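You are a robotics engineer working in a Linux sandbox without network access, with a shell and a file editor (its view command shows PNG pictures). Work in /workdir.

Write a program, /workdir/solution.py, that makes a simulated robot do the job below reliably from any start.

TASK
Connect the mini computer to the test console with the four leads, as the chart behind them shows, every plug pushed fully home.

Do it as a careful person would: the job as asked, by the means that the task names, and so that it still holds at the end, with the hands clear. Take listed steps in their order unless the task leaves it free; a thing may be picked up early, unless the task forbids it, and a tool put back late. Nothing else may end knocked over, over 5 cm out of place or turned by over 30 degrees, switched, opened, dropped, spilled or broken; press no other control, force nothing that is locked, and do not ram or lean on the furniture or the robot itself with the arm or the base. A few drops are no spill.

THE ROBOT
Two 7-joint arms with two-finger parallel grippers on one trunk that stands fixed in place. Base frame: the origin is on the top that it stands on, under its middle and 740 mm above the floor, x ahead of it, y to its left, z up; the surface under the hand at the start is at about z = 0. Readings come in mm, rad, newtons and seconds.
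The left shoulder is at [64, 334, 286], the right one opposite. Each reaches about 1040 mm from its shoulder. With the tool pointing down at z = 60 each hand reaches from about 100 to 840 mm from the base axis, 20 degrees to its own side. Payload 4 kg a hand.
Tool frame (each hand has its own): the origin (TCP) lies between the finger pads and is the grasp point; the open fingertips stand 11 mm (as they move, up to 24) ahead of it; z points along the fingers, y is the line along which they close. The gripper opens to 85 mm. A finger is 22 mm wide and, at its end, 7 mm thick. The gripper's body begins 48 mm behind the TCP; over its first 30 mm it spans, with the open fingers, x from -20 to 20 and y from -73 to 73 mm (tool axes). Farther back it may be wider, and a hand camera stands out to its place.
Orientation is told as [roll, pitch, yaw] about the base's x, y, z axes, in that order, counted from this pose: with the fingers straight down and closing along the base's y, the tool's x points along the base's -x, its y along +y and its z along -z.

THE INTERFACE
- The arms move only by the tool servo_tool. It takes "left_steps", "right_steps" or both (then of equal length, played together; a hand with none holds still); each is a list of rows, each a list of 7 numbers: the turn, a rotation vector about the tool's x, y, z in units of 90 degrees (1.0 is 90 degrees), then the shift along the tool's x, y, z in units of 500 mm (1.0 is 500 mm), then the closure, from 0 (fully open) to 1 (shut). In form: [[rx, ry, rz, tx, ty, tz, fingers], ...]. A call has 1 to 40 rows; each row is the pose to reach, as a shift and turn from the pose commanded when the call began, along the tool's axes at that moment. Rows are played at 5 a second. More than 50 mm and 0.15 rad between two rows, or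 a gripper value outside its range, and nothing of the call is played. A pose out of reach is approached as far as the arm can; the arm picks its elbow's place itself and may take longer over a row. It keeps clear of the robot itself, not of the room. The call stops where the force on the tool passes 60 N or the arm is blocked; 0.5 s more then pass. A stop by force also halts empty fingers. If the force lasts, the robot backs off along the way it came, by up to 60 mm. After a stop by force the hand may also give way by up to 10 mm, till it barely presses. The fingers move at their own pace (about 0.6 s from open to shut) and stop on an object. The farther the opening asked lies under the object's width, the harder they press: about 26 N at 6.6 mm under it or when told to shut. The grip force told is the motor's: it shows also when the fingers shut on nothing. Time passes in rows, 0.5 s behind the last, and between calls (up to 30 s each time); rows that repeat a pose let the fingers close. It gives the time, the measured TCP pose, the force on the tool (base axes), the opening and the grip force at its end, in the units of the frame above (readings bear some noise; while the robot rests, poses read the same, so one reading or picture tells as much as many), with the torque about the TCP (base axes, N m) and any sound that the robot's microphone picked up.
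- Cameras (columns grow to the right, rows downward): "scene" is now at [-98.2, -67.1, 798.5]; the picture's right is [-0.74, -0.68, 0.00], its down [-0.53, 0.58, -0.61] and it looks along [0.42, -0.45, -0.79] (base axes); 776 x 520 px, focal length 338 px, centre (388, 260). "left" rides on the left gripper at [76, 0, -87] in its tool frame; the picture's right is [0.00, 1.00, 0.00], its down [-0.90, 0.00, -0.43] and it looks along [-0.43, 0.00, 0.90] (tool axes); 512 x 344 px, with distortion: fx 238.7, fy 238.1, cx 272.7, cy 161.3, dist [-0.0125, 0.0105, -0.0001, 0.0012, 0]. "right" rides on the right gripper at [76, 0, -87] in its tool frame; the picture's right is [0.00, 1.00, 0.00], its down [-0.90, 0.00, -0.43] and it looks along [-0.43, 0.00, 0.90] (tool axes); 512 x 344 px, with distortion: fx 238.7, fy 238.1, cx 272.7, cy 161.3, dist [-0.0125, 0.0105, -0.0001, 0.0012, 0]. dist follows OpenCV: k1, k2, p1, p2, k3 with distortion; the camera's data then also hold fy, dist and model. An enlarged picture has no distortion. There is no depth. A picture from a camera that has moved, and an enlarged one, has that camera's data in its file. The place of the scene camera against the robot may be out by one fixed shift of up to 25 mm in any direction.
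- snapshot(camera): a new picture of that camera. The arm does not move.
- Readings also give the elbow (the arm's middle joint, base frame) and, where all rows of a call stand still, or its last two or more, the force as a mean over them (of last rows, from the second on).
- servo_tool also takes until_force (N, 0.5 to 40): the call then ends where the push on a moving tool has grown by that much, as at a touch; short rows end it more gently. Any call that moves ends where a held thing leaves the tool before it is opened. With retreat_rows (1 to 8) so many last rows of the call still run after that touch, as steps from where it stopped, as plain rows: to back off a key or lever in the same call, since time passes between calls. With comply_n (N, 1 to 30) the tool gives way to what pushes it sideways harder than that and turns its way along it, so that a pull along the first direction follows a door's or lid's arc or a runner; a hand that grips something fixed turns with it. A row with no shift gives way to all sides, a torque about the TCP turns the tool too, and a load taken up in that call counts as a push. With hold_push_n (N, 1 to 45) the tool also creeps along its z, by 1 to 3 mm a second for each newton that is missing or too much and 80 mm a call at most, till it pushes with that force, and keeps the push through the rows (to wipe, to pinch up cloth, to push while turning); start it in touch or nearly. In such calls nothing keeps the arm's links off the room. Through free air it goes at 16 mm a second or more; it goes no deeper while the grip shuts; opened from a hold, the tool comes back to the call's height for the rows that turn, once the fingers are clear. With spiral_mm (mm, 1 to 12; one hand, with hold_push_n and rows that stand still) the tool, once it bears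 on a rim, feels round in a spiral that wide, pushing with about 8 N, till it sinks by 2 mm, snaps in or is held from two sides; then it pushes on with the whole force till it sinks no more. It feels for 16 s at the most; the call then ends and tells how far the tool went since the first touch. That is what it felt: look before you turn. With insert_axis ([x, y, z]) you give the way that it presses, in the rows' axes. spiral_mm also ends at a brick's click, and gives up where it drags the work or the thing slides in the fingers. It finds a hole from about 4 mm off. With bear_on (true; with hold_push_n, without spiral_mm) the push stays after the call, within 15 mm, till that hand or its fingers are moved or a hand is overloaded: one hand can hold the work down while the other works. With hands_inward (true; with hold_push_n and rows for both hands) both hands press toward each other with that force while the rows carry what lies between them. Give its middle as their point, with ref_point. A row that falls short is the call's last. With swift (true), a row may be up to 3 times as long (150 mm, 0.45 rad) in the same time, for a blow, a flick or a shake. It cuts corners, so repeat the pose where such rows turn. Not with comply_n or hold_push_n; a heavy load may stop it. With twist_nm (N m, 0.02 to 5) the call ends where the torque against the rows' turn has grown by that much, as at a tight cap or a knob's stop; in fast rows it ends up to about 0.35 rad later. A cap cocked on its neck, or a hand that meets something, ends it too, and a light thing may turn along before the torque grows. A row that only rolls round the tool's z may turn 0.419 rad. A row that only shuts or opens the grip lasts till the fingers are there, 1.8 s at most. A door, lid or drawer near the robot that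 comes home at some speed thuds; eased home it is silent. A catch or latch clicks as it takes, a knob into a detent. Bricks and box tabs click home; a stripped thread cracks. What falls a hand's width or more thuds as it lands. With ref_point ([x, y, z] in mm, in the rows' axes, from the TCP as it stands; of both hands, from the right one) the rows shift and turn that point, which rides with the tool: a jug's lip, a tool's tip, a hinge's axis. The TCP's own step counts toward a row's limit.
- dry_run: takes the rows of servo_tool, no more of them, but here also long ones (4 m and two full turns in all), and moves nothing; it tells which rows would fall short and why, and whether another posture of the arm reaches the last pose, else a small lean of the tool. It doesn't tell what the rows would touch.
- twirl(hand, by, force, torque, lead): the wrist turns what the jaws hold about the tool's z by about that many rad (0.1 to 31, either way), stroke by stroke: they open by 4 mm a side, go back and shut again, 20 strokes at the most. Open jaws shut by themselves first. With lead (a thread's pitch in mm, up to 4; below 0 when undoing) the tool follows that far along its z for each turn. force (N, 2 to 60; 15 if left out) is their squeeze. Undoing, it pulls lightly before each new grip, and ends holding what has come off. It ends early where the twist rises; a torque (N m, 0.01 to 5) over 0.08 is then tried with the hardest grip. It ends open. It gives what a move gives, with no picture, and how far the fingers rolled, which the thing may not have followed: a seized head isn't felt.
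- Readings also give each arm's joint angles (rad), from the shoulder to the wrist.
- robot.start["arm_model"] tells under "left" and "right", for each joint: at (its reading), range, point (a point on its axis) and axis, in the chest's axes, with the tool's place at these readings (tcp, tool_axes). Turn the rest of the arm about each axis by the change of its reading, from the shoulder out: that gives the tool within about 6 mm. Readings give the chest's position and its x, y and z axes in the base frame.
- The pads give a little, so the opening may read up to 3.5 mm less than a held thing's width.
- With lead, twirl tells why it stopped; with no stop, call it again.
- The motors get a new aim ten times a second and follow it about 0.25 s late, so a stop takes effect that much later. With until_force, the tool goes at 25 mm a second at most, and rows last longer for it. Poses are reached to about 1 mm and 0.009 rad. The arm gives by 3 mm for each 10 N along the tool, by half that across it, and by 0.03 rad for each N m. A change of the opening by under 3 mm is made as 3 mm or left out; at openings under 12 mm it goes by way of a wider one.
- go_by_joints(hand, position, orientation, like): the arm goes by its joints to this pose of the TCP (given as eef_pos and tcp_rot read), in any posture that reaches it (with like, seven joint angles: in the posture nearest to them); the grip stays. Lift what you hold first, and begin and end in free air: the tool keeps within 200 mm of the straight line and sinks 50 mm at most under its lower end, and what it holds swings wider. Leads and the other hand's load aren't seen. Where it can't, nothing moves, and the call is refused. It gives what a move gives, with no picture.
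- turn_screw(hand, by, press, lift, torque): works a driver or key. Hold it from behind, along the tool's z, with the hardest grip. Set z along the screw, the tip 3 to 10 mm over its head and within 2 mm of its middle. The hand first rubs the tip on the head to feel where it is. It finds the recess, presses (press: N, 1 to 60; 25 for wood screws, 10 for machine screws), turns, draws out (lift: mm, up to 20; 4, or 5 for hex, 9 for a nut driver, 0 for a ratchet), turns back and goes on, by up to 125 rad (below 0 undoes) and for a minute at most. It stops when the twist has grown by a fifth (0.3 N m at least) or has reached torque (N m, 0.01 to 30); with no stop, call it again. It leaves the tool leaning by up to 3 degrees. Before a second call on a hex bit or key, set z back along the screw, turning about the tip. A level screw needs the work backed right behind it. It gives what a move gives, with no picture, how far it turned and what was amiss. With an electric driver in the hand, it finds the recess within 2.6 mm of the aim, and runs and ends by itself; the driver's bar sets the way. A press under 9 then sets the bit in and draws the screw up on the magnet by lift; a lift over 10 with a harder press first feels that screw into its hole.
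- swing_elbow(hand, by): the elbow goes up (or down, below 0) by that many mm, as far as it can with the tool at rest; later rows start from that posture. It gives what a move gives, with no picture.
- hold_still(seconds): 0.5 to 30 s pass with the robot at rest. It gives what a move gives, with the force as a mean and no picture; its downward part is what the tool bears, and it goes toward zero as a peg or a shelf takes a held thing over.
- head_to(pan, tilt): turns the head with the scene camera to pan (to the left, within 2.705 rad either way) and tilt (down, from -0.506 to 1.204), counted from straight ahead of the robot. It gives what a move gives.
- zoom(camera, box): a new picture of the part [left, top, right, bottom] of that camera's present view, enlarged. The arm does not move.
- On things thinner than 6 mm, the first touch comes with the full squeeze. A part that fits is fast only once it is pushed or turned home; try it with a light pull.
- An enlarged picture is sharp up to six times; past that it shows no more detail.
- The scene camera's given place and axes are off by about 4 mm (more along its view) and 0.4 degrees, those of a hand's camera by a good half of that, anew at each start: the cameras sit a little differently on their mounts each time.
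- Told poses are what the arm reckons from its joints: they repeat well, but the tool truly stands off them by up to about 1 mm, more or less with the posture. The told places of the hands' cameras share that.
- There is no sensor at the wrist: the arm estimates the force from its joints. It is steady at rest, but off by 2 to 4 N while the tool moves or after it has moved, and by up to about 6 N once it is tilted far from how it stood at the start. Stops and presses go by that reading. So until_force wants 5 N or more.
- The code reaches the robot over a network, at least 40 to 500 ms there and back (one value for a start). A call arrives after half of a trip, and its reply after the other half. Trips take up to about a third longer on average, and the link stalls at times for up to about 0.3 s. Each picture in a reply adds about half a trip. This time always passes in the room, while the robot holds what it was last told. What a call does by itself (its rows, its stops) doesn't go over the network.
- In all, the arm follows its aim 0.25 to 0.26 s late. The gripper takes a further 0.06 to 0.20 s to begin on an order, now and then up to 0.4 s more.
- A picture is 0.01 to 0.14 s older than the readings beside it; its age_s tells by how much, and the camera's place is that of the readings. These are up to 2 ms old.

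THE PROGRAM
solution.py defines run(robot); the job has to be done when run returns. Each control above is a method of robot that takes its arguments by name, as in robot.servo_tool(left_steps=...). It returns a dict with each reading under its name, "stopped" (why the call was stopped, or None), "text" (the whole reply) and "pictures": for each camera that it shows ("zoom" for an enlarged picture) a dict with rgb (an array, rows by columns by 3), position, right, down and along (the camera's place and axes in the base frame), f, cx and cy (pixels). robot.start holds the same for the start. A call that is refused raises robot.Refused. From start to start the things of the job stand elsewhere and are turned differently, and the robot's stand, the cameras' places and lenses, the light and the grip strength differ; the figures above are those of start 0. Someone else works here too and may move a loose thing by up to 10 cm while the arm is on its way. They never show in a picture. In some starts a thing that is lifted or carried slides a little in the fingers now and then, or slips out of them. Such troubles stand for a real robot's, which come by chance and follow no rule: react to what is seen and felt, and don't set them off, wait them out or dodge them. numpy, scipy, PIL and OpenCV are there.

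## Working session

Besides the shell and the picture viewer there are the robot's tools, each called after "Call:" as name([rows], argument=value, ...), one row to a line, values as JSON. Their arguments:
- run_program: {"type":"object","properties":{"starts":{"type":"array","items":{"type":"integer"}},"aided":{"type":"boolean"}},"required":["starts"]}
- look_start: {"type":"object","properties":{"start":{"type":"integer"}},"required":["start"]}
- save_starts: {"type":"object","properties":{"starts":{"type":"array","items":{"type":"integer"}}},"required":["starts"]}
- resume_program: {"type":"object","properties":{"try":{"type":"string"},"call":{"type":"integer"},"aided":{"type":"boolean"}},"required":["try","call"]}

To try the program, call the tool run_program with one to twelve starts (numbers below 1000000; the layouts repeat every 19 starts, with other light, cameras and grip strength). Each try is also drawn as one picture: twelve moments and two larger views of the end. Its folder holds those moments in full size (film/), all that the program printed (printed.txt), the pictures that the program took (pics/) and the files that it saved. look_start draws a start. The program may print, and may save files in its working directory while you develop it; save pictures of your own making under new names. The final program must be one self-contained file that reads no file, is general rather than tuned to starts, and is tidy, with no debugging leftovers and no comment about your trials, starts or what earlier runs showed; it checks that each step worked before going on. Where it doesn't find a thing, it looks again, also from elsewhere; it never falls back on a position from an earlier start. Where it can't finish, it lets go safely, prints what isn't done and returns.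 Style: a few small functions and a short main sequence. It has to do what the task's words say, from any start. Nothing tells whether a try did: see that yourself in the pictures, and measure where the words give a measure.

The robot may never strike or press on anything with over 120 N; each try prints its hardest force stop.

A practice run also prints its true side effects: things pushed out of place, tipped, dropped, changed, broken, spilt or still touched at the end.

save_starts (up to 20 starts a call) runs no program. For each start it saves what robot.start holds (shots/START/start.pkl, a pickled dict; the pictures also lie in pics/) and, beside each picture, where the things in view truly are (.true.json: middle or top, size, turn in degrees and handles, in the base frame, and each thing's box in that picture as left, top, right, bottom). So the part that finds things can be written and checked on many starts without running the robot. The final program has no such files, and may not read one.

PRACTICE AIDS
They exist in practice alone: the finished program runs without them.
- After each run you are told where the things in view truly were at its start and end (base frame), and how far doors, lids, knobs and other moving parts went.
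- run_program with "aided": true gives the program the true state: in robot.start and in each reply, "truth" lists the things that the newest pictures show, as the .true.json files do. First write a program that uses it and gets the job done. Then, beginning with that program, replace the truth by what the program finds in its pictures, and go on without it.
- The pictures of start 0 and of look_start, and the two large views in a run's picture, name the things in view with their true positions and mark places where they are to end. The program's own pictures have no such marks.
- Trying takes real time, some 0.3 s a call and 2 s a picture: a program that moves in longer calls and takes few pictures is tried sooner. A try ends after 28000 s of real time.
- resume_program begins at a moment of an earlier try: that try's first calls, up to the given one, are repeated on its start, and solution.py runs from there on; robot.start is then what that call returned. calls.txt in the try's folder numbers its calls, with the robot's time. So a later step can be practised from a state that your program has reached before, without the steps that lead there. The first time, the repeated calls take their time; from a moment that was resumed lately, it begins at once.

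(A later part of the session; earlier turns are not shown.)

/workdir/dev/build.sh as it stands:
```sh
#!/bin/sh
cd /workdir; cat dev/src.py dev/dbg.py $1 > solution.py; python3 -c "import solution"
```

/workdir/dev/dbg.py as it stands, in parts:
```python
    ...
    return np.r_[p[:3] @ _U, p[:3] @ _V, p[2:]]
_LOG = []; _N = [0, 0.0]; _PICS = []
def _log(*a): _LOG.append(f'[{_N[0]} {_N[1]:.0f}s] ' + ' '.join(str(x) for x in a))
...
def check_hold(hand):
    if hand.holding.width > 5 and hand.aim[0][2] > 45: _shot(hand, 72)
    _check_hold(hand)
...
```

Call:
run_program(starts=[114,115,117,118,119,120,122,123,124,126,128,130])

```text
start 114: the program ran to its end; ended at 2954 s after 1569 calls; force stops 1, the hardest at 60 N; side effects: none; picture: runs/030_start114/film.png
truly, at the start (base frame, mm): black power lead middle [312.0, -459.0, 3.0]; black plug middle [195.0, -327.0, 6.0], turned 40.0 degrees; black plug middle [424.0, -596.0, 6.0], turned -140.0 degrees; red video lead middle [237.0, -544.0, 3.0]; red plug middle [115.0, -417.0, 6.0], turned 43.0 degrees; red plug middle [355.0, -676.0, 6.0], turned -137.0 degrees; white usb lead middle [379.0, -409.0, 3.0]; white plug middle [251.0, -289.0, 5.0], turned 46.0 degrees; white plug middle [503.0, -536.0, 5.0], turned -134.0 degrees; blue network lead middle [264.0, -499.0, 3.0]; blue plug middle [136.0, -374.0, 6.0], turned 45.0 degrees; blue plug middle [387.0, -628.0, 6.0], turned -135.0 degrees; teal staff t-shirt middle [350.0, 19.0, 56.0], its own corners (two of the hem, then the upper outer ends) [[269.0, -25.0, 6.0], [316.0, -4.0, 5.0], [323.0, -91.0, 19.0], [337.0, -64.0, 5.0]], the middle of its top edge [374.0, 48.0, 100.0], 10% lying open; white washing tub middle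 [350.0, 21.0, 40.0], turned -45.0 degrees; mini computer middle [364.0, -260.0, 30.0], turned -44.0 degrees
truly, at the end (base frame, mm): black power lead middle [323.0, -373.0, 33.0]; black plug middle [286.0, -256.0, 36.0], turned -44.0 degrees; black plug middle [424.0, -394.0, 36.0], turned 134.0 degrees; red video lead middle [318.0, -445.0, 22.0]; red plug middle [224.0, -377.0, 10.0], turned 16.0 degrees; red plug middle [448.0, -420.0, 36.0], turned -43.0 degrees; white usb lead middle [383.0, -455.0, 25.0]; white plug middle [375.0, -356.0, 10.0], turned -49.0 degrees; white plug middle [499.0, -468.0, 36.0], turned -45.0 degrees; blue network lead middle [383.0, -430.0, 32.0]; blue plug middle [423.0, -414.0, 13.0], turned 177.0 degrees; blue plug middle [471.0, -447.0, 35.0], turned 136.0 degrees; teal staff t-shirt middle [350.0, 19.0, 56.0], its own corners (two of the hem, then the upper outer ends) [[269.0, -25.0, 6.0], [316.0, -4.0, 5.0], [323.0, -91.0, 19.0], [337.0, -64.0, 5.0]], the middle of its top edge [374.0, 48.0, 100.0], 10% lying open; white washing tub middle [350.0, 21.0, 40.0], turned -45.0 degrees; mini computer middle [388.0, -253.0, 30.0], turned -45.0 degrees; test console middle [527.0, -391.0, 56.0], turned -45.0 degrees
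red lead, computer: the hand did not reach its place
red lead, computer: the plug does not go in
red lead, computer: the lead is not in the fingers
red lead, computer: the hand was stopped on its way
The black lead has come out of the console.
black lead, console: the lead is not in the fingers
black lead, console: the hand did not reach its place
The white lead has come out of the computer.
white lead, computer: the plug is not where it was
white lead, computer: the plug is not where it was
white lead, computer: the plug is not where it was
black lead, console: the lead is not in the fingers
The blue lead has come out of the computer.
The black lead has come out of the computer.
black lead, computer: there is no place to lay the plug
Letting go in the air: there is no place to lay the plug
black lead, computer: the cable cannot be reached
blue lead, computer: the hand was stopped on its way
blue lead, computer: the lead is not in the fingers
blue lead, computer: the hand was stopped on its way
The blue lead has come out of the console.
blue lead, console: the lead is not in the fingers
The white lead has come out of the console.
blue lead, console: the plug does not go in
blue lead, computer: the plug does not go in
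red lead, computer: the plug is not where it was
white lead, computer: the lead is not in the fingers
white lead, computer: the lead is not in the fingers
The white lead has come out of the console.
white lead, computer: the plug is not where it was
white lead, computer: the plug is not where it was
blue lead, computer: the plug cannot be reached
blue lead, computer: the cable cannot be reached
blue lead, computer: the plug cannot be reached
blue lead, computer: the plug cannot be reached
blue lead, computer: the cable cannot be reached
blue lead, computer: the cable cannot be reached
red lead, computer: the plug is not where it was
red lead, computer: the hand did not reach its place
red lead, computer: the lead is not in the fingers
red lead, computer: the plug is not where it was
red lead, computer: the plug is not where it was
Not done: the white lead is not plugged into the computer.
Not done: the blue lead is not plugged into the computer.
Not done: the red lead is not plugged into the computer.

start 115: the program ran to its end; ended at 440 s after 241 calls; force stops 0; side effects: none; picture: runs/030_start115/film.png
truly, at the start (base frame, mm): black power lead middle [378.0, -514.0, 3.0]; black plug middle [250.0, -392.0, 6.0], turned 45.0 degrees; black plug middle [500.0, -642.0, 6.0], turned -135.0 degrees; red video lead middle [313.0, -596.0, 3.0]; red plug middle [187.0, -473.0, 6.0], turned 44.0 degrees; red plug middle [434.0, -725.0, 6.0], turned -136.0 degrees; white usb lead middle [428.0, -468.0, 3.0]; white plug middle [314.0, -333.0, 5.0], turned 39.0 degrees; white plug middle [536.0, -608.0, 5.0], turned -141.0 degrees; blue network lead middle [352.0, -541.0, 3.0]; blue plug middle [225.0, -416.0, 6.0], turned 44.0 degrees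; blue plug middle [474.0, -671.0, 6.0], turned -136.0 degrees; teal staff t-shirt middle [421.0, -51.0, 56.0], its own corners (two of the hem, then the upper outer ends) [[339.0, -96.0, 6.0], [386.0, -75.0, 5.0], [394.0, -162.0, 19.0], [407.0, -134.0, 5.0]], the middle of its top edge [445.0, -23.0, 100.0], 10% lying open; white washing tub middle [421.0, -50.0, 40.0], turned -45.0 degrees; mini computer middle [448.0, -314.0, 30.0], turned -45.0 degrees; test console middle [598.0, -464.0, 56.0], turned -45.0 degrees
truly, at the end (base frame, mm): black power lead middle [362.0, -450.0, 23.0]; black plug middle [347.0, -316.0, 36.0], turned -45.0 degrees; black plug middle [497.0, -466.0, 36.0], turned -45.0 degrees; red video lead middle [386.0, -475.0, 28.0]; red plug middle [372.0, -341.0, 36.0], turned -45.0 degrees; red plug middle [521.0, -491.0, 36.0], turned -46.0 degrees; white usb lead middle [437.0, -524.0, 20.0]; white plug middle [421.0, -391.0, 36.0], turned -45.0 degrees; white plug middle [571.0, -541.0, 36.0], turned -45.0 degrees; blue network lead middle [428.0, -533.0, 21.0]; blue plug middle [447.0, -414.0, 36.0], turned -45.0 degrees; blue plug middle [548.0, -515.0, 36.0], turned -45.0 degrees; teal staff t-shirt middle [421.0, -51.0, 56.0], its own corners (two of the hem, then the upper outer ends) [[339.0, -96.0, 6.0], [386.0, -75.0, 5.0], [394.0, -162.0, 19.0], [407.0, -134.0, 5.0]], the middle of its top edge [445.0, -23.0, 100.0], 10% lying open; white washing tub middle [421.0, -50.0, 40.0], turned -45.0 degrees; mini computer middle [449.0, -313.0, 30.0], turned -45.0 degrees; test console middle [599.0, -463.0, 56.0], turned -45.0 degrees
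All four leads are plugged in.

start 117: the program ran to its end; ended at 475 s after 247 calls; force stops 0; side effects: none; picture: runs/030_start117/film.png
truly, at the start (base frame, mm): black power lead middle [343.0, -478.0, 3.0]; black plug middle [218.0, -353.0, 6.0], turned 44.0 degrees; black plug middle [462.0, -608.0, 6.0], turned -136.0 degrees; red video lead middle [270.0, -568.0, 3.0]; red plug middle [138.0, -452.0, 6.0], turned 48.0 degrees; red plug middle [398.0, -690.0, 6.0], turned -132.0 degrees; white usb lead middle [387.0, -457.0, 3.0]; white plug middle [256.0, -339.0, 5.0], turned 47.0 degrees; white plug middle [513.0, -581.0, 5.0], turned -133.0 degrees; blue network lead middle [297.0, -523.0, 3.0]; blue plug middle [172.0, -396.0, 6.0], turned 43.0 degrees; blue plug middle [417.0, -655.0, 6.0], turned -137.0 degrees; teal staff t-shirt middle [385.0, -16.0, 56.0], its own corners (two of the hem, then the upper outer ends) [[304.0, -60.0, 6.0], [351.0, -39.0, 5.0], [359.0, -127.0, 19.0], [372.0, -99.0, 5.0]], the middle of its top edge [410.0, 13.0, 100.0], 10% lying open; white washing tub middle [385.0, -15.0, 40.0], turned -45.0 degrees; mini computer middle [413.0, -279.0, 30.0], turned -45.0 degrees
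truly, at the end (base frame, mm): black power lead middle [326.0, -414.0, 23.0]; black plug middle [311.0, -281.0, 36.0], turned -45.0 degrees; black plug middle [461.0, -431.0, 36.0], turned -46.0 degrees; red video lead middle [351.0, -440.0, 29.0]; red plug middle [336.0, -306.0, 37.0], turned -45.0 degrees; red plug middle [486.0, -456.0, 36.0], turned -46.0 degrees; white usb lead middle [402.0, -489.0, 20.0]; white plug middle [385.0, -355.0, 36.0], turned -45.0 degrees; white plug middle [536.0, -505.0, 36.0], turned -45.0 degrees; blue network lead middle [392.0, -497.0, 22.0]; blue plug middle [412.0, -378.0, 36.0], turned -45.0 degrees; blue plug middle [512.0, -479.0, 36.0], turned -45.0 degrees; teal staff t-shirt middle [385.0, -16.0, 56.0], its own corners (two of the hem, then the upper outer ends) [[304.0, -60.0, 6.0], [351.0, -39.0, 5.0], [359.0, -127.0, 19.0], [372.0, -99.0, 5.0]], the middle of its top edge [410.0, 13.0, 100.0], 10% lying open; white washing tub middle [385.0, -15.0, 40.0], turned -45.0 degrees; mini computer middle [413.0, -278.0, 30.0], turned -45.0 degrees; test console middle [564.0, -428.0, 56.0], turned -45.0 degrees
All four leads are plugged in.

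start 118: the program ran to its end; ended at 583 s after 265 calls; force stops 0; side effects: none; picture: runs/030_start118/film.png
truly, at the start (base frame, mm): black power lead middle [268.0, -574.0, 4.0]; black plug middle [142.0, -463.0, 6.0], turned 29.0 degrees; black plug middle [430.0, -632.0, 6.0], turned -105.0 degrees; red video lead middle [250.0, -610.0, 3.0]; red plug middle [120.0, -491.0, 6.0], turned 46.0 degrees; red plug middle [375.0, -735.0, 6.0], turned -134.0 degrees; white usb lead middle [355.0, -461.0, 3.0]; white plug middle [224.0, -343.0, 5.0], turned 47.0 degrees; white plug middle [481.0, -585.0, 5.0], turned -133.0 degrees; blue network lead middle [292.0, -558.0, 3.0]; blue plug middle [171.0, -426.0, 6.0], turned 44.0 degrees; blue plug middle [405.0, -698.0, 6.0], turned -137.0 degrees; teal staff t-shirt middle [350.0, -51.0, 56.0], its own corners (two of the hem, then the upper outer ends) [[269.0, -96.0, 6.0], [316.0, -75.0, 5.0], [323.0, -162.0, 19.0], [337.0, -134.0, 5.0]], the middle of its top edge [374.0, -23.0, 100.0], 10% lying open; white washing tub middle [350.0, -50.0, 40.0], turned -45.0 degrees
truly, at the end (base frame, mm): black power lead middle [291.0, -449.0, 24.0]; black plug middle [276.0, -316.0, 36.0], turned -45.0 degrees; black plug middle [426.0, -466.0, 36.0], turned -46.0 degrees; red video lead middle [316.0, -475.0, 27.0]; red plug middle [301.0, -341.0, 36.0], turned -45.0 degrees; red plug middle [451.0, -491.0, 36.0], turned -45.0 degrees; white usb lead middle [367.0, -524.0, 20.0]; white plug middle [350.0, -390.0, 36.0], turned -45.0 degrees; white plug middle [500.0, -541.0, 36.0], turned -45.0 degrees; blue network lead middle [357.0, -533.0, 21.0]; blue plug middle [376.0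, -414.0, 36.0], turned -45.0 degrees; blue plug middle [477.0, -515.0, 36.0], turned -45.0 degrees; teal staff t-shirt middle [350.0, -51.0, 56.0], its own corners (two of the hem, then the upper outer ends) [[269.0, -96.0, 6.0], [316.0, -75.0, 5.0], [323.0, -162.0, 19.0], [337.0, -134.0, 5.0]], the middle of its top edge [374.0, -23.0, 100.0], 10% lying open; white washing tub middle [350.0, -50.0, 40.0], turned -45.0 degrees; test console middle [528.0, -463.0, 56.0], turned -45.0 degrees; mini computer middle [378.0, -313.0, 30.0], turned -45.0 degrees
All four leads are plugged in.

start 119: the program ran to its end; ended at 497 s after 255 calls; force stops 0; side effects: none; picture: runs/030_start119/film.png
truly, at the start (base frame, mm): black power lead middle [371.0, -539.0, 3.0]; black plug middle [239.0, -422.0, 6.0], turned 47.0 degrees; black plug middle [499.0, -661.0, 6.0], turned -133.0 degrees; red video lead middle [305.0, -606.0, 3.0]; red plug middle [430.0, -731.0, 6.0], turned -134.0 degrees; white usb lead middle [430.0, -486.0, 3.0]; white plug middle [304.0, -362.0, 5.0], turned 44.0 degrees; white plug middle [551.0, -615.0, 5.0], turned -136.0 degrees; blue network lead middle [341.0, -569.0, 3.0]; blue plug middle [206.0, -452.0, 6.0], turned 48.0 degrees; blue plug middle [471.0, -691.0, 6.0], turned -132.0 degrees; teal staff t-shirt middle [421.0, -51.0, 56.0], its own corners (two of the hem, then the upper outer ends) [[339.0, -96.0, 6.0], [386.0, -75.0, 5.0], [394.0, -162.0, 19.0], [407.0, -134.0, 5.0]], the middle of its top edge [445.0, -23.0, 100.0], 10% lying open; test console middle [590.0, -477.0, 56.0], turned -47.0 degrees; white washing tub middle [421.0, -50.0, 40.0], turned -45.0 degrees; mini computer middle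 [440.0, -334.0, 30.0], turned -46.0 degrees
truly, at the end (base frame, mm): black power lead middle [366.0, -453.0, 24.0]; black plug middle [350.0, -320.0, 36.0], turned -45.0 degrees; black plug middle [501.0, -471.0, 36.0], turned -46.0 degrees; red video lead middle [390.0, -479.0, 29.0]; red plug middle [375.0, -344.0, 36.0], turned -45.0 degrees; red plug middle [525.0, -496.0, 37.0], turned -46.0 degrees; white usb lead middle [441.0, -528.0, 21.0]; white plug middle [424.0, -394.0, 36.0], turned -45.0 degrees; white plug middle [575.0, -545.0, 36.0], turned -45.0 degrees; blue network lead middle [432.0, -537.0, 22.0]; blue plug middle [451.0, -418.0, 36.0], turned -45.0 degrees; blue plug middle [552.0, -519.0, 36.0], turned -45.0 degrees; teal staff t-shirt middle [421.0, -51.0, 56.0], its own corners (two of the hem, then the upper outer ends) [[339.0, -96.0, 6.0], [386.0, -75.0, 5.0], [394.0, -162.0, 19.0], [407.0, -134.0, 5.0]], the middle of its top edge [445.0, -23.0, 100.0], 10% lying open; white washing tub middle [421.0, -50.0, 40.0], turned -45.0 degrees; test console middle [603.0, -468.0, 56.0], turned -45.0 degrees; mini computer middle [452.0, -317.0, 30.0], turned -45.0 degrees
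All four leads are plugged in.

start 120: the program ran to its end; ended at 466 s after 250 calls; force stops 0; side effects: none; picture: runs/030_start120/film.png
truly, at the start (base frame, mm): black power lead middle [300.0, -536.0, 3.0]; black plug middle [166.0, -422.0, 6.0], turned 48.0 degrees; black plug middle [431.0, -656.0, 6.0], turned -132.0 degrees; red video lead middle [242.0, -603.0, 3.0]; red plug middle [120.0, -476.0, 6.0], turned 43.0 degrees; red plug middle [359.0, -736.0, 6.0], turned -137.0 degrees; white usb lead middle [347.0, -475.0, 3.0]; white plug middle [212.0, -361.0, 5.0], turned 49.0 degrees; white plug middle [477.0, -594.0, 5.0], turned -131.0 degrees; blue network lead middle [276.0, -578.0, 3.0]; blue plug middle [146.0, -455.0, 6.0], turned 45.0 degrees; blue plug middle [401.0, -705.0, 6.0], turned -134.0 degrees; teal staff t-shirt middle [350.0, -51.0, 56.0], its own corners (two of the hem, then the upper outer ends) [[269.0, -96.0, 6.0], [316.0, -75.0, 5.0], [323.0, -162.0, 19.0], [337.0, -134.0, 5.0]], the middle of its top edge [374.0, -23.0, 100.0], 10% lying open; white washing tub middle [350.0, -50.0, 40.0], turned -45.0 degrees
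truly, at the end (base frame, mm): black power lead middle [291.0, -450.0, 23.0]; black plug middle [276.0, -316.0, 36.0], turned -45.0 degrees; black plug middle [426.0, -466.0, 36.0], turned -46.0 degrees; red video lead middle [316.0, -475.0, 27.0]; red plug middle [301.0, -341.0, 36.0], turned -45.0 degrees; red plug middle [451.0, -491.0, 36.0], turned -46.0 degrees; white usb lead middle [367.0, -524.0, 20.0]; white plug middle [351.0, -391.0, 36.0], turned -45.0 degrees; white plug middle [500.0, -541.0, 36.0], turned -45.0 degrees; blue network lead middle [358.0, -533.0, 21.0]; blue plug middle [377.0, -414.0, 36.0], turned -45.0 degrees; blue plug middle [477.0, -515.0, 36.0], turned -45.0 degrees; teal staff t-shirt middle [350.0, -51.0, 56.0], its own corners (two of the hem, then the upper outer ends) [[269.0, -96.0, 6.0], [316.0, -75.0, 5.0], [323.0, -162.0, 19.0], [337.0, -134.0, 5.0]], the middle of its top edge [374.0, -23.0, 100.0], 10% lying open; white washing tub middle [350.0, -50.0, 40.0], turned -45.0 degrees; test console middle [528.0, -463.0, 56.0], turned -45.0 degrees; mini computer middle [378.0, -313.0, 30.0], turned -45.0 degrees
All four leads are plugged in.

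start 122: the program ran to its end; ended at 541 s after 263 calls; force stops 0; side effects: none; picture: runs/030_start122/film.png
truly, at the start (base frame, mm): black power lead middle [284.0, -540.0, 3.0]; black plug middle [148.0, -427.0, 6.0], turned 49.0 degrees; black plug middle [416.0, -658.0, 6.0], turned -131.0 degrees; red video lead middle [244.0, -614.0, 3.0]; red plug middle [110.0, -500.0, 6.0], turned 49.0 degrees; red plug middle [374.0, -734.0, 6.0], turned -131.0 degrees; white usb lead middle [354.0, -459.0, 3.0]; white plug middle [218.0, -347.0, 5.0], turned 49.0 degrees; white plug middle [485.0, -577.0, 5.0], turned -131.0 degrees; blue network lead middle [264.0, -569.0, 3.0]; blue plug middle [128.0, -452.0, 6.0], turned 48.0 degrees; blue plug middle [394.0, -691.0, 6.0], turned -132.0 degrees; teal staff t-shirt middle [350.0, -51.0, 56.0], its own corners (two of the hem, then the upper outer ends) [[269.0, -96.0, 6.0], [316.0, -75.0, 5.0], [323.0, -162.0, 19.0], [337.0, -134.0, 5.0]], the middle of its top edge [374.0, -23.0, 100.0], 10% lying open; white washing tub middle [350.0, -50.0, 40.0], turned -45.0 degrees
truly, at the end (base frame, mm): black power lead middle [292.0, -450.0, 24.0]; black plug middle [276.0, -316.0, 36.0], turned -45.0 degrees; black plug middle [427.0, -467.0, 36.0], turned -46.0 degrees; red video lead middle [316.0, -475.0, 28.0]; red plug middle [301.0, -341.0, 37.0], turned -45.0 degrees; red plug middle [451.0, -492.0, 36.0], turned -46.0 degrees; white usb lead middle [367.0, -525.0, 21.0]; white plug middle [351.0, -391.0, 36.0], turned -44.0 degrees; white plug middle [501.0, -541.0, 36.0], turned -45.0 degrees; blue network lead middle [358.0, -533.0, 21.0]; blue plug middle [376.0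, -414.0, 36.0], turned -45.0 degrees; blue plug middle [478.0, -515.0, 36.0], turned -45.0 degrees; teal staff t-shirt middle [350.0, -51.0, 56.0], its own corners (two of the hem, then the upper outer ends) [[269.0, -96.0, 6.0], [316.0, -75.0, 5.0], [323.0, -162.0, 19.0], [337.0, -134.0, 5.0]], the middle of its top edge [374.0, -23.0, 100.0], 10% lying open; white washing tub middle [350.0, -50.0, 40.0], turned -45.0 degrees; test console middle [529.0, -464.0, 56.0], turned -45.0 degrees; mini computer middle [378.0, -313.0, 30.0], turned -45.0 degrees
All four leads are plugged in.

start 123: the program ran to its end; ended at 563 s after 281 calls; force stops 0; side effects: none; picture: runs/030_start123/film.png
truly, at the start (base frame, mm): black power lead middle [398.0, -503.0, 3.0]; black plug middle [264.0, -389.0, 6.0], turned 49.0 degrees; black plug middle [529.0, -622.0, 6.0], turned -131.0 degrees; red video lead middle [313.0, -593.0, 3.0]; red plug middle [428.0, -727.0, 6.0], turned -138.0 degrees; white usb lead middle [431.0, -471.0, 3.0]; white plug middle [293.0, -360.0, 5.0], turned 50.0 degrees; white plug middle [564.0, -587.0, 5.0], turned -130.0 degrees; blue network lead middle [348.0, -562.0, 3.0]; blue plug middle [227.0, -431.0, 6.0], turned 42.0 degrees; blue plug middle [465.0, -698.0, 6.0], turned -138.0 degrees; teal staff t-shirt middle [421.0, -51.0, 56.0], its own corners (two of the hem, then the upper outer ends) [[339.0, -96.0, 6.0], [386.0, -75.0, 5.0], [394.0, -162.0, 19.0], [407.0, -134.0, 5.0]], the middle of its top edge [445.0, -23.0, 100.0], 10% lying open; white washing tub middle [421.0, -50.0, 40.0], turned -45.0 degrees; test console middle [588.0, -468.0, 56.0], turned -48.0 degrees; mini computer middle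 [448.0, -314.0, 30.0], turned -45.0 degrees
truly, at the end (base frame, mm): black power lead middle [362.0, -451.0, 23.0]; black plug middle [349.0, -319.0, 36.0], turned -45.0 degrees; black plug middle [496.0, -465.0, 36.0], turned -46.0 degrees; red video lead middle [386.0, -477.0, 28.0]; red plug middle [374.0, -344.0, 36.0], turned -45.0 degrees; red plug middle [521.0, -490.0, 36.0], turned -45.0 degrees; white usb lead middle [437.0, -526.0, 20.0]; white plug middle [424.0, -393.0, 36.0], turned -45.0 degrees; white plug middle [570.0, -540.0, 36.0], turned -45.0 degrees; blue network lead middle [428.0, -534.0, 22.0]; blue plug middle [450.0, -417.0, 36.0], turned -45.0 degrees; blue plug middle [547.0, -514.0, 36.0], turned -45.0 degrees; teal staff t-shirt middle [421.0, -51.0, 56.0], its own corners (two of the hem, then the upper outer ends) [[339.0, -96.0, 6.0], [386.0, -75.0, 5.0], [394.0, -162.0, 19.0], [407.0, -134.0, 5.0]], the middle of its top edge [445.0, -23.0, 100.0], 10% lying open; white washing tub middle [421.0, -50.0, 40.0], turned -45.0 degrees; mini computer middle [452.0, -316.0, 30.0], turned -45.0 degrees; test console middle [598.0, -462.0, 56.0], turned -45.0 degrees
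All four leads are plugged in.

start 124: the program ran to its end; ended at 510 s after 241 calls; force stops 0; side effects: none; picture: runs/030_start124/film.png
truly, at the start (base frame, mm): black power lead middle [381.0, -507.0, 3.0]; black plug middle [251.0, -387.0, 6.0], turned 46.0 degrees; black plug middle [506.0, -632.0, 6.0], turned -134.0 degrees; red video lead middle [292.0, -606.0, 3.0]; red plug middle [412.0, -735.0, 6.0], turned -136.0 degrees; white usb lead middle [413.0, -477.0, 3.0]; white plug middle [279.0, -362.0, 5.0], turned 48.0 degrees; white plug middle [541.0, -597.0, 5.0], turned -132.0 degrees; blue network lead middle [348.0, -555.0, 3.0]; blue plug middle [217.0, -433.0, 6.0], turned 46.0 degrees; blue plug middle [474.0, -681.0, 6.0], turned -134.0 degrees; test console middle [598.0, -464.0, 56.0], turned -45.0 degrees; mini computer middle [448.0, -314.0, 30.0], turned -45.0 degrees; teal staff t-shirt middle [421.0, -51.0, 56.0], its own corners (two of the hem, then the upper outer ends) [[339.0, -96.0, 6.0], [386.0, -75.0, 5.0], [394.0, -162.0, 19.0], [407.0, -134.0, 5.0]], the middle of its top edge [445.0, -23.0, 100.0], 10% lying open; white washing tub middle [421.0, -50.0, 40.0], turned -45.0 degrees
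truly, at the end (base frame, mm): black power lead middle [362.0, -450.0, 24.0]; black plug middle [347.0, -316.0, 36.0], turned -45.0 degrees; black plug middle [497.0, -466.0, 36.0], turned -46.0 degrees; red video lead middle [386.0, -476.0, 28.0]; red plug middle [372.0, -341.0, 36.0], turned -45.0 degrees; red plug middle [521.0, -491.0, 36.0], turned -45.0 degrees; white usb lead middle [437.0, -524.0, 20.0]; white plug middle [421.0, -391.0, 36.0], turned -45.0 degrees; white plug middle [571.0, -541.0, 36.0], turned -45.0 degrees; blue network lead middle [428.0, -533.0, 21.0]; blue plug middle [447.0, -414.0, 36.0], turned -45.0 degrees; blue plug middle [548.0, -515.0, 36.0], turned -45.0 degrees; teal staff t-shirt middle [421.0, -51.0, 56.0], its own corners (two of the hem, then the upper outer ends) [[339.0, -96.0, 6.0], [386.0, -75.0, 5.0], [394.0, -162.0, 19.0], [407.0, -134.0, 5.0]], the middle of its top edge [445.0, -23.0, 100.0], 10% lying open; white washing tub middle [421.0, -50.0, 40.0], turned -45.0 degrees; test console middle [599.0, -463.0, 56.0], turned -45.0 degrees; mini computer middle [449.0, -313.0, 30.0], turned -45.0 degrees
All four leads are plugged in.

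start 126: the program ran to its end; ended at 638 s after 345 calls; force stops 0; side effects: none; picture: runs/030_start126/film.png
truly, at the start (base frame, mm): black power lead middle [350.0, -487.0, 4.0]; black plug middle [194.0, -405.0, 6.0], turned 61.0 degrees; black plug middle [496.0, -588.0, 6.0], turned -129.0 degrees; red video lead middle [245.0, -610.0, 3.0]; red plug middle [118.0, -488.0, 6.0], turned 45.0 degrees; red plug middle [368.0, -737.0, 6.0], turned -135.0 degrees; white usb lead middle [352.0, -510.0, 3.0]; white plug middle [236.0, -383.0, 5.0], turned 47.0 degrees; white plug middle [470.0, -638.0, 5.0], turned -128.0 degrees; blue network lead middle [282.0, -547.0, 3.0]; blue plug middle [157.0, -420.0, 6.0], turned 44.0 degrees; blue plug middle [403.0, -679.0, 6.0], turned -136.0 degrees; teal staff t-shirt middle [350.0, -51.0, 56.0], its own corners (two of the hem, then the upper outer ends) [[269.0, -96.0, 6.0], [316.0, -75.0, 5.0], [323.0, -162.0, 19.0], [337.0, -134.0, 5.0]], the middle of its top edge [374.0, -23.0, 100.0], 10% lying open; white washing tub middle [350.0, -50.0, 40.0], turned -45.0 degrees; mini computer middle [378.0, -314.0, 30.0], turned -45.0 degrees
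truly, at the end (base frame, mm): black power lead middle [312.0, -456.0, 21.0]; black plug middle [278.0, -318.0, 36.0], turned -43.0 degrees; black plug middle [427.0, -467.0, 36.0], turned -43.0 degrees; red video lead middle [316.0, -476.0, 28.0]; red plug middle [302.0, -343.0, 37.0], turned -44.0 degrees; red plug middle [451.0, -491.0, 36.0], turned -46.0 degrees; white usb lead middle [366.0, -508.0, 21.0]; white plug middle [351.0, -392.0, 36.0], turned -45.0 degrees; white plug middle [500.0, -541.0, 36.0], turned -47.0 degrees; blue network lead middle [358.0, -534.0, 20.0]; blue plug middle [378.0, -415.0, 36.0], turned -45.0 degrees; blue plug middle [477.0, -515.0, 36.0], turned -45.0 degrees; teal staff t-shirt middle [350.0, -51.0, 56.0], its own corners (two of the hem, then the upper outer ends) [[269.0, -96.0, 6.0], [316.0, -75.0, 5.0], [323.0, -162.0, 19.0], [337.0, -134.0, 5.0]], the middle of its top edge [374.0, -23.0, 100.0], 10% lying open; white washing tub middle [350.0, -50.0, 40.0], turned -45.0 degrees; test console middle [528.0, -463.0, 56.0], turned -45.0 degrees; mini computer middle [379.0, -314.0, 30.0], turned -45.0 degrees
black lead, computer: the lead is not in the fingers
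black lead, computer: the lead is not in the fingers
All four leads are plugged in.

start 128: the program ran to its end; ended at 596 s after 278 calls; force stops 0; side effects: none; picture: runs/030_start128/film.png
truly, at the start (base frame, mm): black power lead middle [387.0, -535.0, 3.0]; black plug middle [266.0, -407.0, 6.0], turned 42.0 degrees; black plug middle [504.0, -669.0, 6.0], turned -138.0 degrees; red video lead middle [318.0, -599.0, 3.0]; red plug middle [437.0, -730.0, 6.0], turned -137.0 degrees; white usb lead middle [430.0, -498.0, 3.0]; white plug middle [313.0, -366.0, 5.0], turned 40.0 degrees; white plug middle [542.0, -635.0, 5.0], turned -140.0 degrees; blue network lead middle [341.0, -551.0, 3.0]; blue plug middle [465.0, -680.0, 6.0], turned -135.0 degrees; test console middle [586.0, -477.0, 56.0], turned -50.0 degrees; teal staff t-shirt middle [421.0, -51.0, 56.0], its own corners (two of the hem, then the upper outer ends) [[339.0, -96.0, 6.0], [386.0, -75.0, 5.0], [394.0, -162.0, 19.0], [407.0, -134.0, 5.0]], the middle of its top edge [445.0, -23.0, 100.0], 10% lying open; mini computer middle [448.0, -314.0, 30.0], turned -45.0 degrees; white washing tub middle [421.0, -50.0, 40.0], turned -45.0 degrees
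truly, at the end (base frame, mm): black power lead middle [364.0, -450.0, 24.0]; black plug middle [346.0, -315.0, 36.0], turned -45.0 degrees; black plug middle [500.0, -469.0, 36.0], turned -46.0 degrees; red video lead middle [388.0, -475.0, 29.0]; red plug middle [370.0, -340.0, 36.0], turned -45.0 degrees; red plug middle [524.0, -494.0, 36.0], turned -45.0 degrees; white usb lead middle [438.0, -524.0, 21.0]; white plug middle [420.0, -390.0, 36.0], turned -45.0 degrees; white plug middle [573.0, -543.0, 36.0], turned -47.0 degrees; blue network lead middle [429.0, -533.0, 22.0]; blue plug middle [446.0, -413.0, 36.0], turned -45.0 degrees; blue plug middle [551.0, -517.0, 36.0], turned -45.0 degrees; teal staff t-shirt middle [421.0, -51.0, 56.0], its own corners (two of the hem, then the upper outer ends) [[339.0, -96.0, 6.0], [386.0, -75.0, 5.0], [394.0, -162.0, 19.0], [407.0, -134.0, 5.0]], the middle of its top edge [445.0, -23.0, 100.0], 10% lying open; white washing tub middle [421.0, -50.0, 40.0], turned -45.0 degrees; test console middle [602.0, -466.0, 56.0], turned -45.0 degrees; mini computer middle [448.0, -312.0, 30.0], turned -45.0 degrees
All four leads are plugged in.

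start 130: the program ran to its end; ended at 460 s after 261 calls; force stops 0; side effects: none; picture: runs/030_start130/film.png
truly, at the start (base frame, mm): black power lead middle [355.0, -465.0, 3.0]; black plug middle [215.0, -356.0, 6.0], turned 51.0 degrees; black plug middle [490.0, -579.0, 6.0], turned -129.0 degrees; red video lead middle [280.0, -581.0, 3.0]; red plug middle [392.0, -718.0, 6.0], turned -140.0 degrees; white usb lead middle [416.0, -423.0, 3.0]; white plug middle [282.0, -307.0, 5.0], turned 48.0 degrees; white plug middle [544.0, -544.0, 5.0], turned -132.0 degrees; blue network lead middle [330.0, -525.0, 3.0]; blue plug middle [200.0, -403.0, 6.0], turned 46.0 degrees; blue plug middle [455.0, -652.0, 6.0], turned -134.0 degrees; teal staff t-shirt middle [385.0, -16.0, 56.0], its own corners (two of the hem, then the upper outer ends) [[304.0, -60.0, 6.0], [351.0, -39.0, 5.0], [359.0, -127.0, 19.0], [372.0, -99.0, 5.0]], the middle of its top edge [410.0, 13.0, 100.0], 10% lying open; test console middle [563.0, -429.0, 56.0], turned -45.0 degrees; white washing tub middle [385.0, -15.0, 40.0], turned -45.0 degrees; mini computer middle [413.0, -279.0, 30.0], turned -45.0 degrees
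truly, at the end (base frame, mm): black power lead middle [326.0, -414.0, 23.0]; black plug middle [312.0, -281.0, 36.0], turned -45.0 degrees; black plug middle [461.0, -431.0, 36.0], turned -46.0 degrees; red video lead middle [351.0, -440.0, 29.0]; red plug middle [336.0, -306.0, 37.0], turned -45.0 degrees; red plug middle [486.0, -456.0, 36.0], turned -45.0 degrees; white usb lead middle [402.0, -489.0, 20.0]; white plug middle [386.0, -355.0, 36.0], turned -45.0 degrees; white plug middle [536.0, -505.0, 36.0], turned -45.0 degrees; blue network lead middle [393.0, -498.0, 21.0]; blue plug middle [412.0, -379.0, 36.0], turned -45.0 degrees; blue plug middle [513.0, -479.0, 36.0], turned -45.0 degrees; teal staff t-shirt middle [385.0, -16.0, 56.0], its own corners (two of the hem, then the upper outer ends) [[304.0, -60.0, 6.0], [351.0, -39.0, 5.0], [359.0, -127.0, 19.0], [372.0, -99.0, 5.0]], the middle of its top edge [410.0, 13.0, 100.0], 10% lying open; white washing tub middle [385.0, -15.0, 40.0], turned -45.0 degrees; test console middle [564.0, -428.0, 56.0], turned -45.0 degrees; mini computer middle [414.0, -278.0, 30.0], turned -45.0 degrees
All four leads are plugged in.
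```

```bash
cd /workdir && ls runs/030_start114; ls runs/030_start114/pics | wc -l; ls runs/030_start114/pics | sed -n '1,4p;200,206p'; ls runs/030_start114/film; sed -n '225,300p' runs/030_start114/calls.txt | awk '{printf "%s:%s:%s ", $1,int($2),substr($4,1,1)}'; grep -v 'servo_tool$\|zoom$' runs/030_start114/calls.txt | head
```

```text
calls.txt
film
film.png
pics
printed.txt
solution.py
818
000_left.json
000_left.png
000_right.json
000_right.png
130_zoom.png
1315_zoom.json
1315_zoom.png
1316_zoom.json
1316_zoom.png
1317_zoom.json
1317_zoom.png
00_0s.png
01_75s.png
02_123s.png
03_259s.png
04_503s.png
05_771s.png
06_953s.png
07_1317s.png
08_1803s.png
09_2350s.png
10_2604s.png
11_2954s.png
225:392:z 226:395:s 227:397:s 228:398:s 229:400:s 230:402:s 231:406:s 232:407:s 233:411:s 234:412:s 235:413:s 236:414:s 237:417:s 238:419:s 239:420:s 240:423:s 241:426:s 242:426:z 243:428:s 244:430:s 245:435:s 246:436:s 247:438:s 248:439:s 249:441:s 250:443:s 251:444:z 252:444:z 253:444:z 254:444:z 255:450:s 256:452:s 257:452:z 258:455:s 259:457:s 260:458:s 261:459:s 262:461:s 263:469:s 264:472:s 265:472:z 266:475:s 267:476:s 268:481:s 269:482:s 270:484:s 271:485:s 272:487:s 273:489:s 274:490:z 275:490:z 276:490:z 277:490:z 278:496:s 279:498:s 280:498:z 281:501:s 282:503:s 283:504:s 284:506:s 285:507:s 286:516:s 287:517:s 288:521:s 289:522:s 290:523:s 291:525:s 292:526:s 293:528:s 294:530:s 295:532:s 296:534:s 297:536:s 298:537:s 299:539:s 300:540:s 408 828.9 s go_by_joints
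718 1371.0 s go_by_joints
820 1549.0 s go_by_joints
971 1821.8 s go_by_joints
1309 2543.0 s go_by_joints
1502 2852.8 s go_by_joints
```

```bash
cd /workdir && cat > dev/zp.py <<'E'
import sys, glob, cv2, numpy as np
# zp.py run out cols scale lo hi : montage of a plain run's zoom pictures
run, out, cols, sc, lo, hi = sys.argv[1], sys.argv[2], int(sys.argv[3]), float(sys.argv[4]), int(sys.argv[5]), int(sys.argv[6])
fs = sorted((int(f.split('/')[-1].split('_')[0]), f) for f in glob.glob(f'runs/{run}/pics/*_zoom.png'))
ims = []
for n, f in fs:
    if lo <= n <= hi:
        im = cv2.resize(cv2.imread(f), None, fx=sc, fy=sc, interpolation=cv2.INTER_AREA)
        im = np.ascontiguousarray(im[::-1, ::-1]); cv2.putText(im, str(n), (4, 16), 0, 0.55, (0, 0, 255), 2); ims.append(im)
while len(ims) % cols: ims.append(np.zeros_like(ims[0]))
cv2.imwrite(out, np.vstack([np.hstack(ims[k:k + cols]) for k in range(0, len(ims), cols)]))
print(len(ims))
E
sed -n '300,420p' runs/030_start114/calls.txt | awk '{printf "%s:%s:%s ", $1,int($2),substr($4,1,1)}'; python3 dev/zp.py 030_start114 /tmp/a.png 4 0.55 274 380
```

```text
300:540:s 301:543:s 302:544:s 303:548:s 304:548:z 305:548:z 306:549:z 307:549:z 308:553:s 309:555:s 310:558:s 311:559:s 312:560:s 313:562:s 314:564:s 315:567:s 316:571:s 317:573:s 318:576:s 319:578:s 320:579:s 321:581:s 322:583:s 323:585:s 324:588:s 325:588:z 326:589:z 327:589:z 328:589:z 329:594:s 330:596:s 331:596:z 332:599:s 333:601:s 334:602:s 335:604:s 336:606:s 337:614:s 338:616:s 339:618:s 340:620:s 341:621:s 342:622:s 343:625:s 344:627:s 345:628:s 346:637:s 347:641:s 348:641:z 349:643:s 350:644:s 351:657:s 352:659:s 353:671:s 354:673:s 355:676:s 356:677:s 357:680:s 358:681:s 359:691:s 360:695:s 361:695:z 362:697:s 363:698:s 364:711:s 365:713:s 366:715:s 367:716:s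 368:727:s 369:730:s 370:732:s 371:733:s 372:734:s 373:736:s 374:738:s 375:740:s 376:744:s 377:744:z 378:744:z 379:744:z 380:744:z 381:750:s 382:751:s 383:751:z 384:754:s 385:756:s 386:757:s 387:759:s 388:761:s 389:771:s 390:774:s 391:774:z 392:776:s 393:778:s 394:791:s 395:793:s 396:796:s 397:798:s 398:801:s 399:802:s 400:809:s 401:810:s 402:812:s 403:813:s 404:815:s 405:816:s 406:818:s 407:821:s 408:828:g 409:829:z 410:829:z 411:829:z 412:829:z 413:834:s 414:836:s 415:838:s 416:840:s 417:841:s 418:843:s 419:845:s 420:848:s 24
```

View /tmp/a.png

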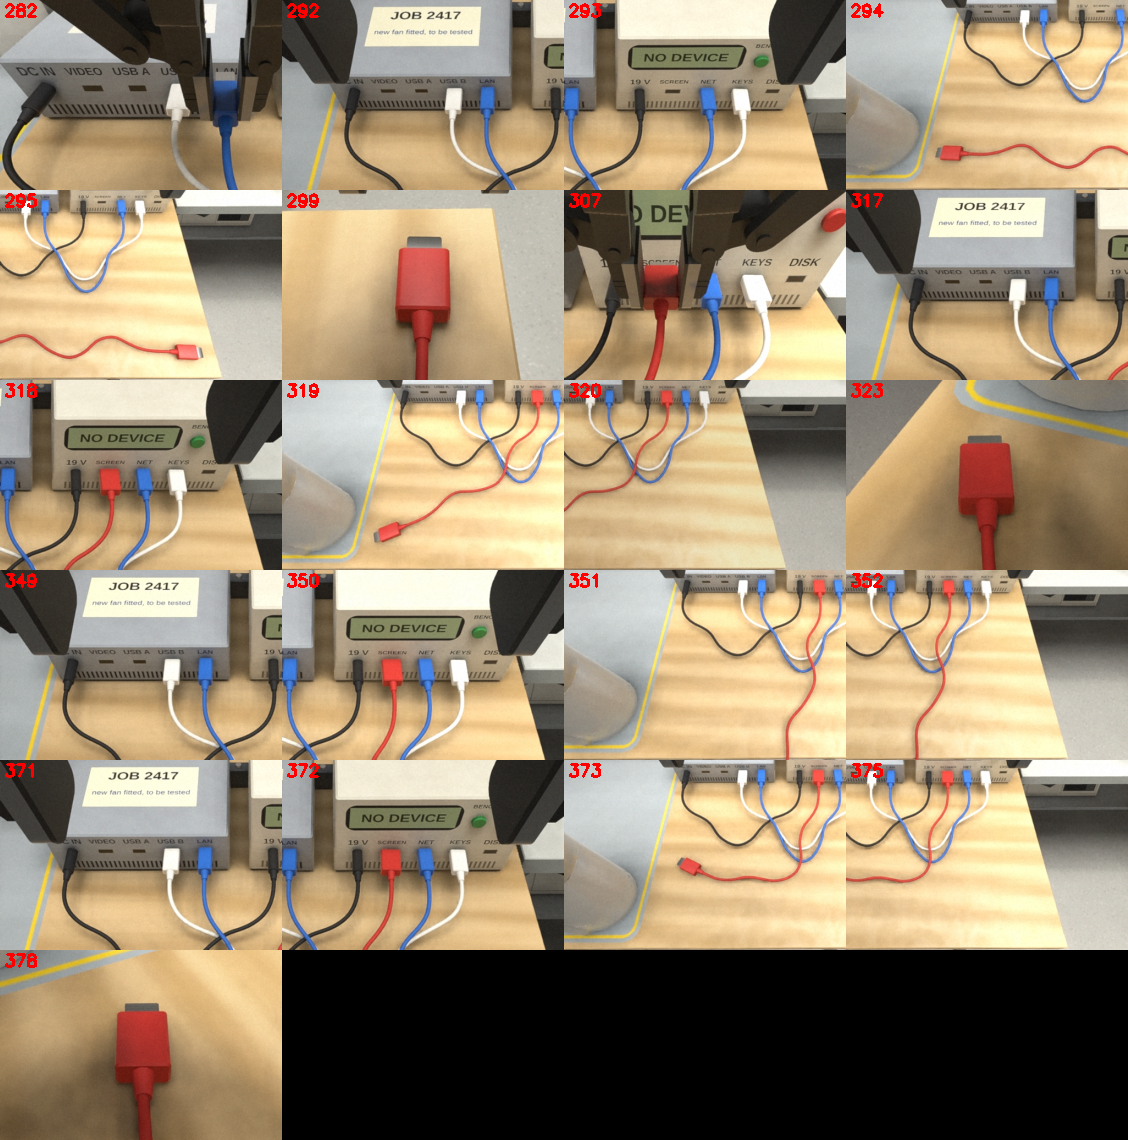

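```bash
cd /workdir && sh dev/build.sh && sed -i 's/^    if hand.holding.width > 5 and hand.aim\[0\]\[2\] > 45: _shot(hand, 72)/    if _SHOTS and hand.holding.width > 5 and hand.aim[0][2] > 45: _shot(hand, 72)/; s/^_LOG = \[\]; /_SHOTS = False; _LOG = []; /' dev/dbg.py && sh dev/build.sh && grep -n _SHOTS solution.py
```

```text
1005:_SHOTS = False; _LOG = []; _N = [0, 0.0]; _PICS = []
1035:    if _SHOTS and hand.holding.width > 5 and hand.aim[0][2] > 45: _shot(hand, 72)
```

Call:
run_program(starts=[114])

```text
start 114: the program ran to its end; ended at 660 s after 359 calls; force stops 0; side effects: none; picture: runs/031_start114/film.png
truly, at the start (base frame, mm): black power lead middle [312.0, -459.0, 3.0]; black plug middle [195.0, -327.0, 6.0], turned 40.0 degrees; black plug middle [424.0, -596.0, 6.0], turned -140.0 degrees; red video lead middle [237.0, -544.0, 3.0]; red plug middle [115.0, -417.0, 6.0], turned 43.0 degrees; red plug middle [355.0, -676.0, 6.0], turned -137.0 degrees; white usb lead middle [379.0, -409.0, 3.0]; white plug middle [251.0, -289.0, 5.0], turned 46.0 degrees; white plug middle [503.0, -536.0, 5.0], turned -134.0 degrees; blue network lead middle [264.0, -499.0, 3.0]; blue plug middle [136.0, -374.0, 6.0], turned 45.0 degrees; blue plug middle [387.0, -628.0, 6.0], turned -135.0 degrees; teal staff t-shirt middle [350.0, 19.0, 56.0], its own corners (two of the hem, then the upper outer ends) [[269.0, -25.0, 6.0], [316.0, -4.0, 5.0], [323.0, -91.0, 19.0], [337.0, -64.0, 5.0]], the middle of its top edge [374.0, 48.0, 100.0], 10% lying open; white washing tub middle [350.0, 21.0, 40.0], turned -45.0 degrees; mini computer middle [364.0, -260.0, 30.0], turned -44.0 degrees
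truly, at the end (base frame, mm): black power lead middle [291.0, -380.0, 23.0]; black plug middle [278.0, -247.0, 36.0], turned -44.0 degrees; black plug middle [426.0, -395.0, 36.0], turned -46.0 degrees; red video lead middle [313.0, -404.0, 29.0]; red plug middle [302.0, -272.0, 37.0], turned -45.0 degrees; red plug middle [450.0, -421.0, 36.0], turned -47.0 degrees; white usb lead middle [367.0, -454.0, 19.0]; white plug middle [352.0, -321.0, 36.0], turned -45.0 degrees; white plug middle [500.0, -470.0, 36.0], turned -45.0 degrees; blue network lead middle [358.0, -463.0, 20.0]; blue plug middle [378.0, -344.0, 36.0], turned -45.0 degrees; blue plug middle [477.0, -444.0, 36.0], turned -45.0 degrees; teal staff t-shirt middle [350.0, 19.0, 56.0], its own corners (two of the hem, then the upper outer ends) [[269.0, -25.0, 6.0], [316.0, -4.0, 5.0], [323.0, -91.0, 19.0], [337.0, -64.0, 5.0]], the middle of its top edge [374.0, 48.0, 100.0], 10% lying open; white washing tub middle [350.0, 21.0, 40.0], turned -45.0 degrees; mini computer middle [380.0, -244.0, 30.0], turned -45.0 degrees; test console middle [528.0, -393.0, 56.0], turned -45.0 degrees
red lead, computer: the hand did not reach its place
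All four leads are plugged in.
calls 359 sim 658.7 cpu 47 blocked 0 regrips 4 rakes 1 tows 2 unwinds 1
```

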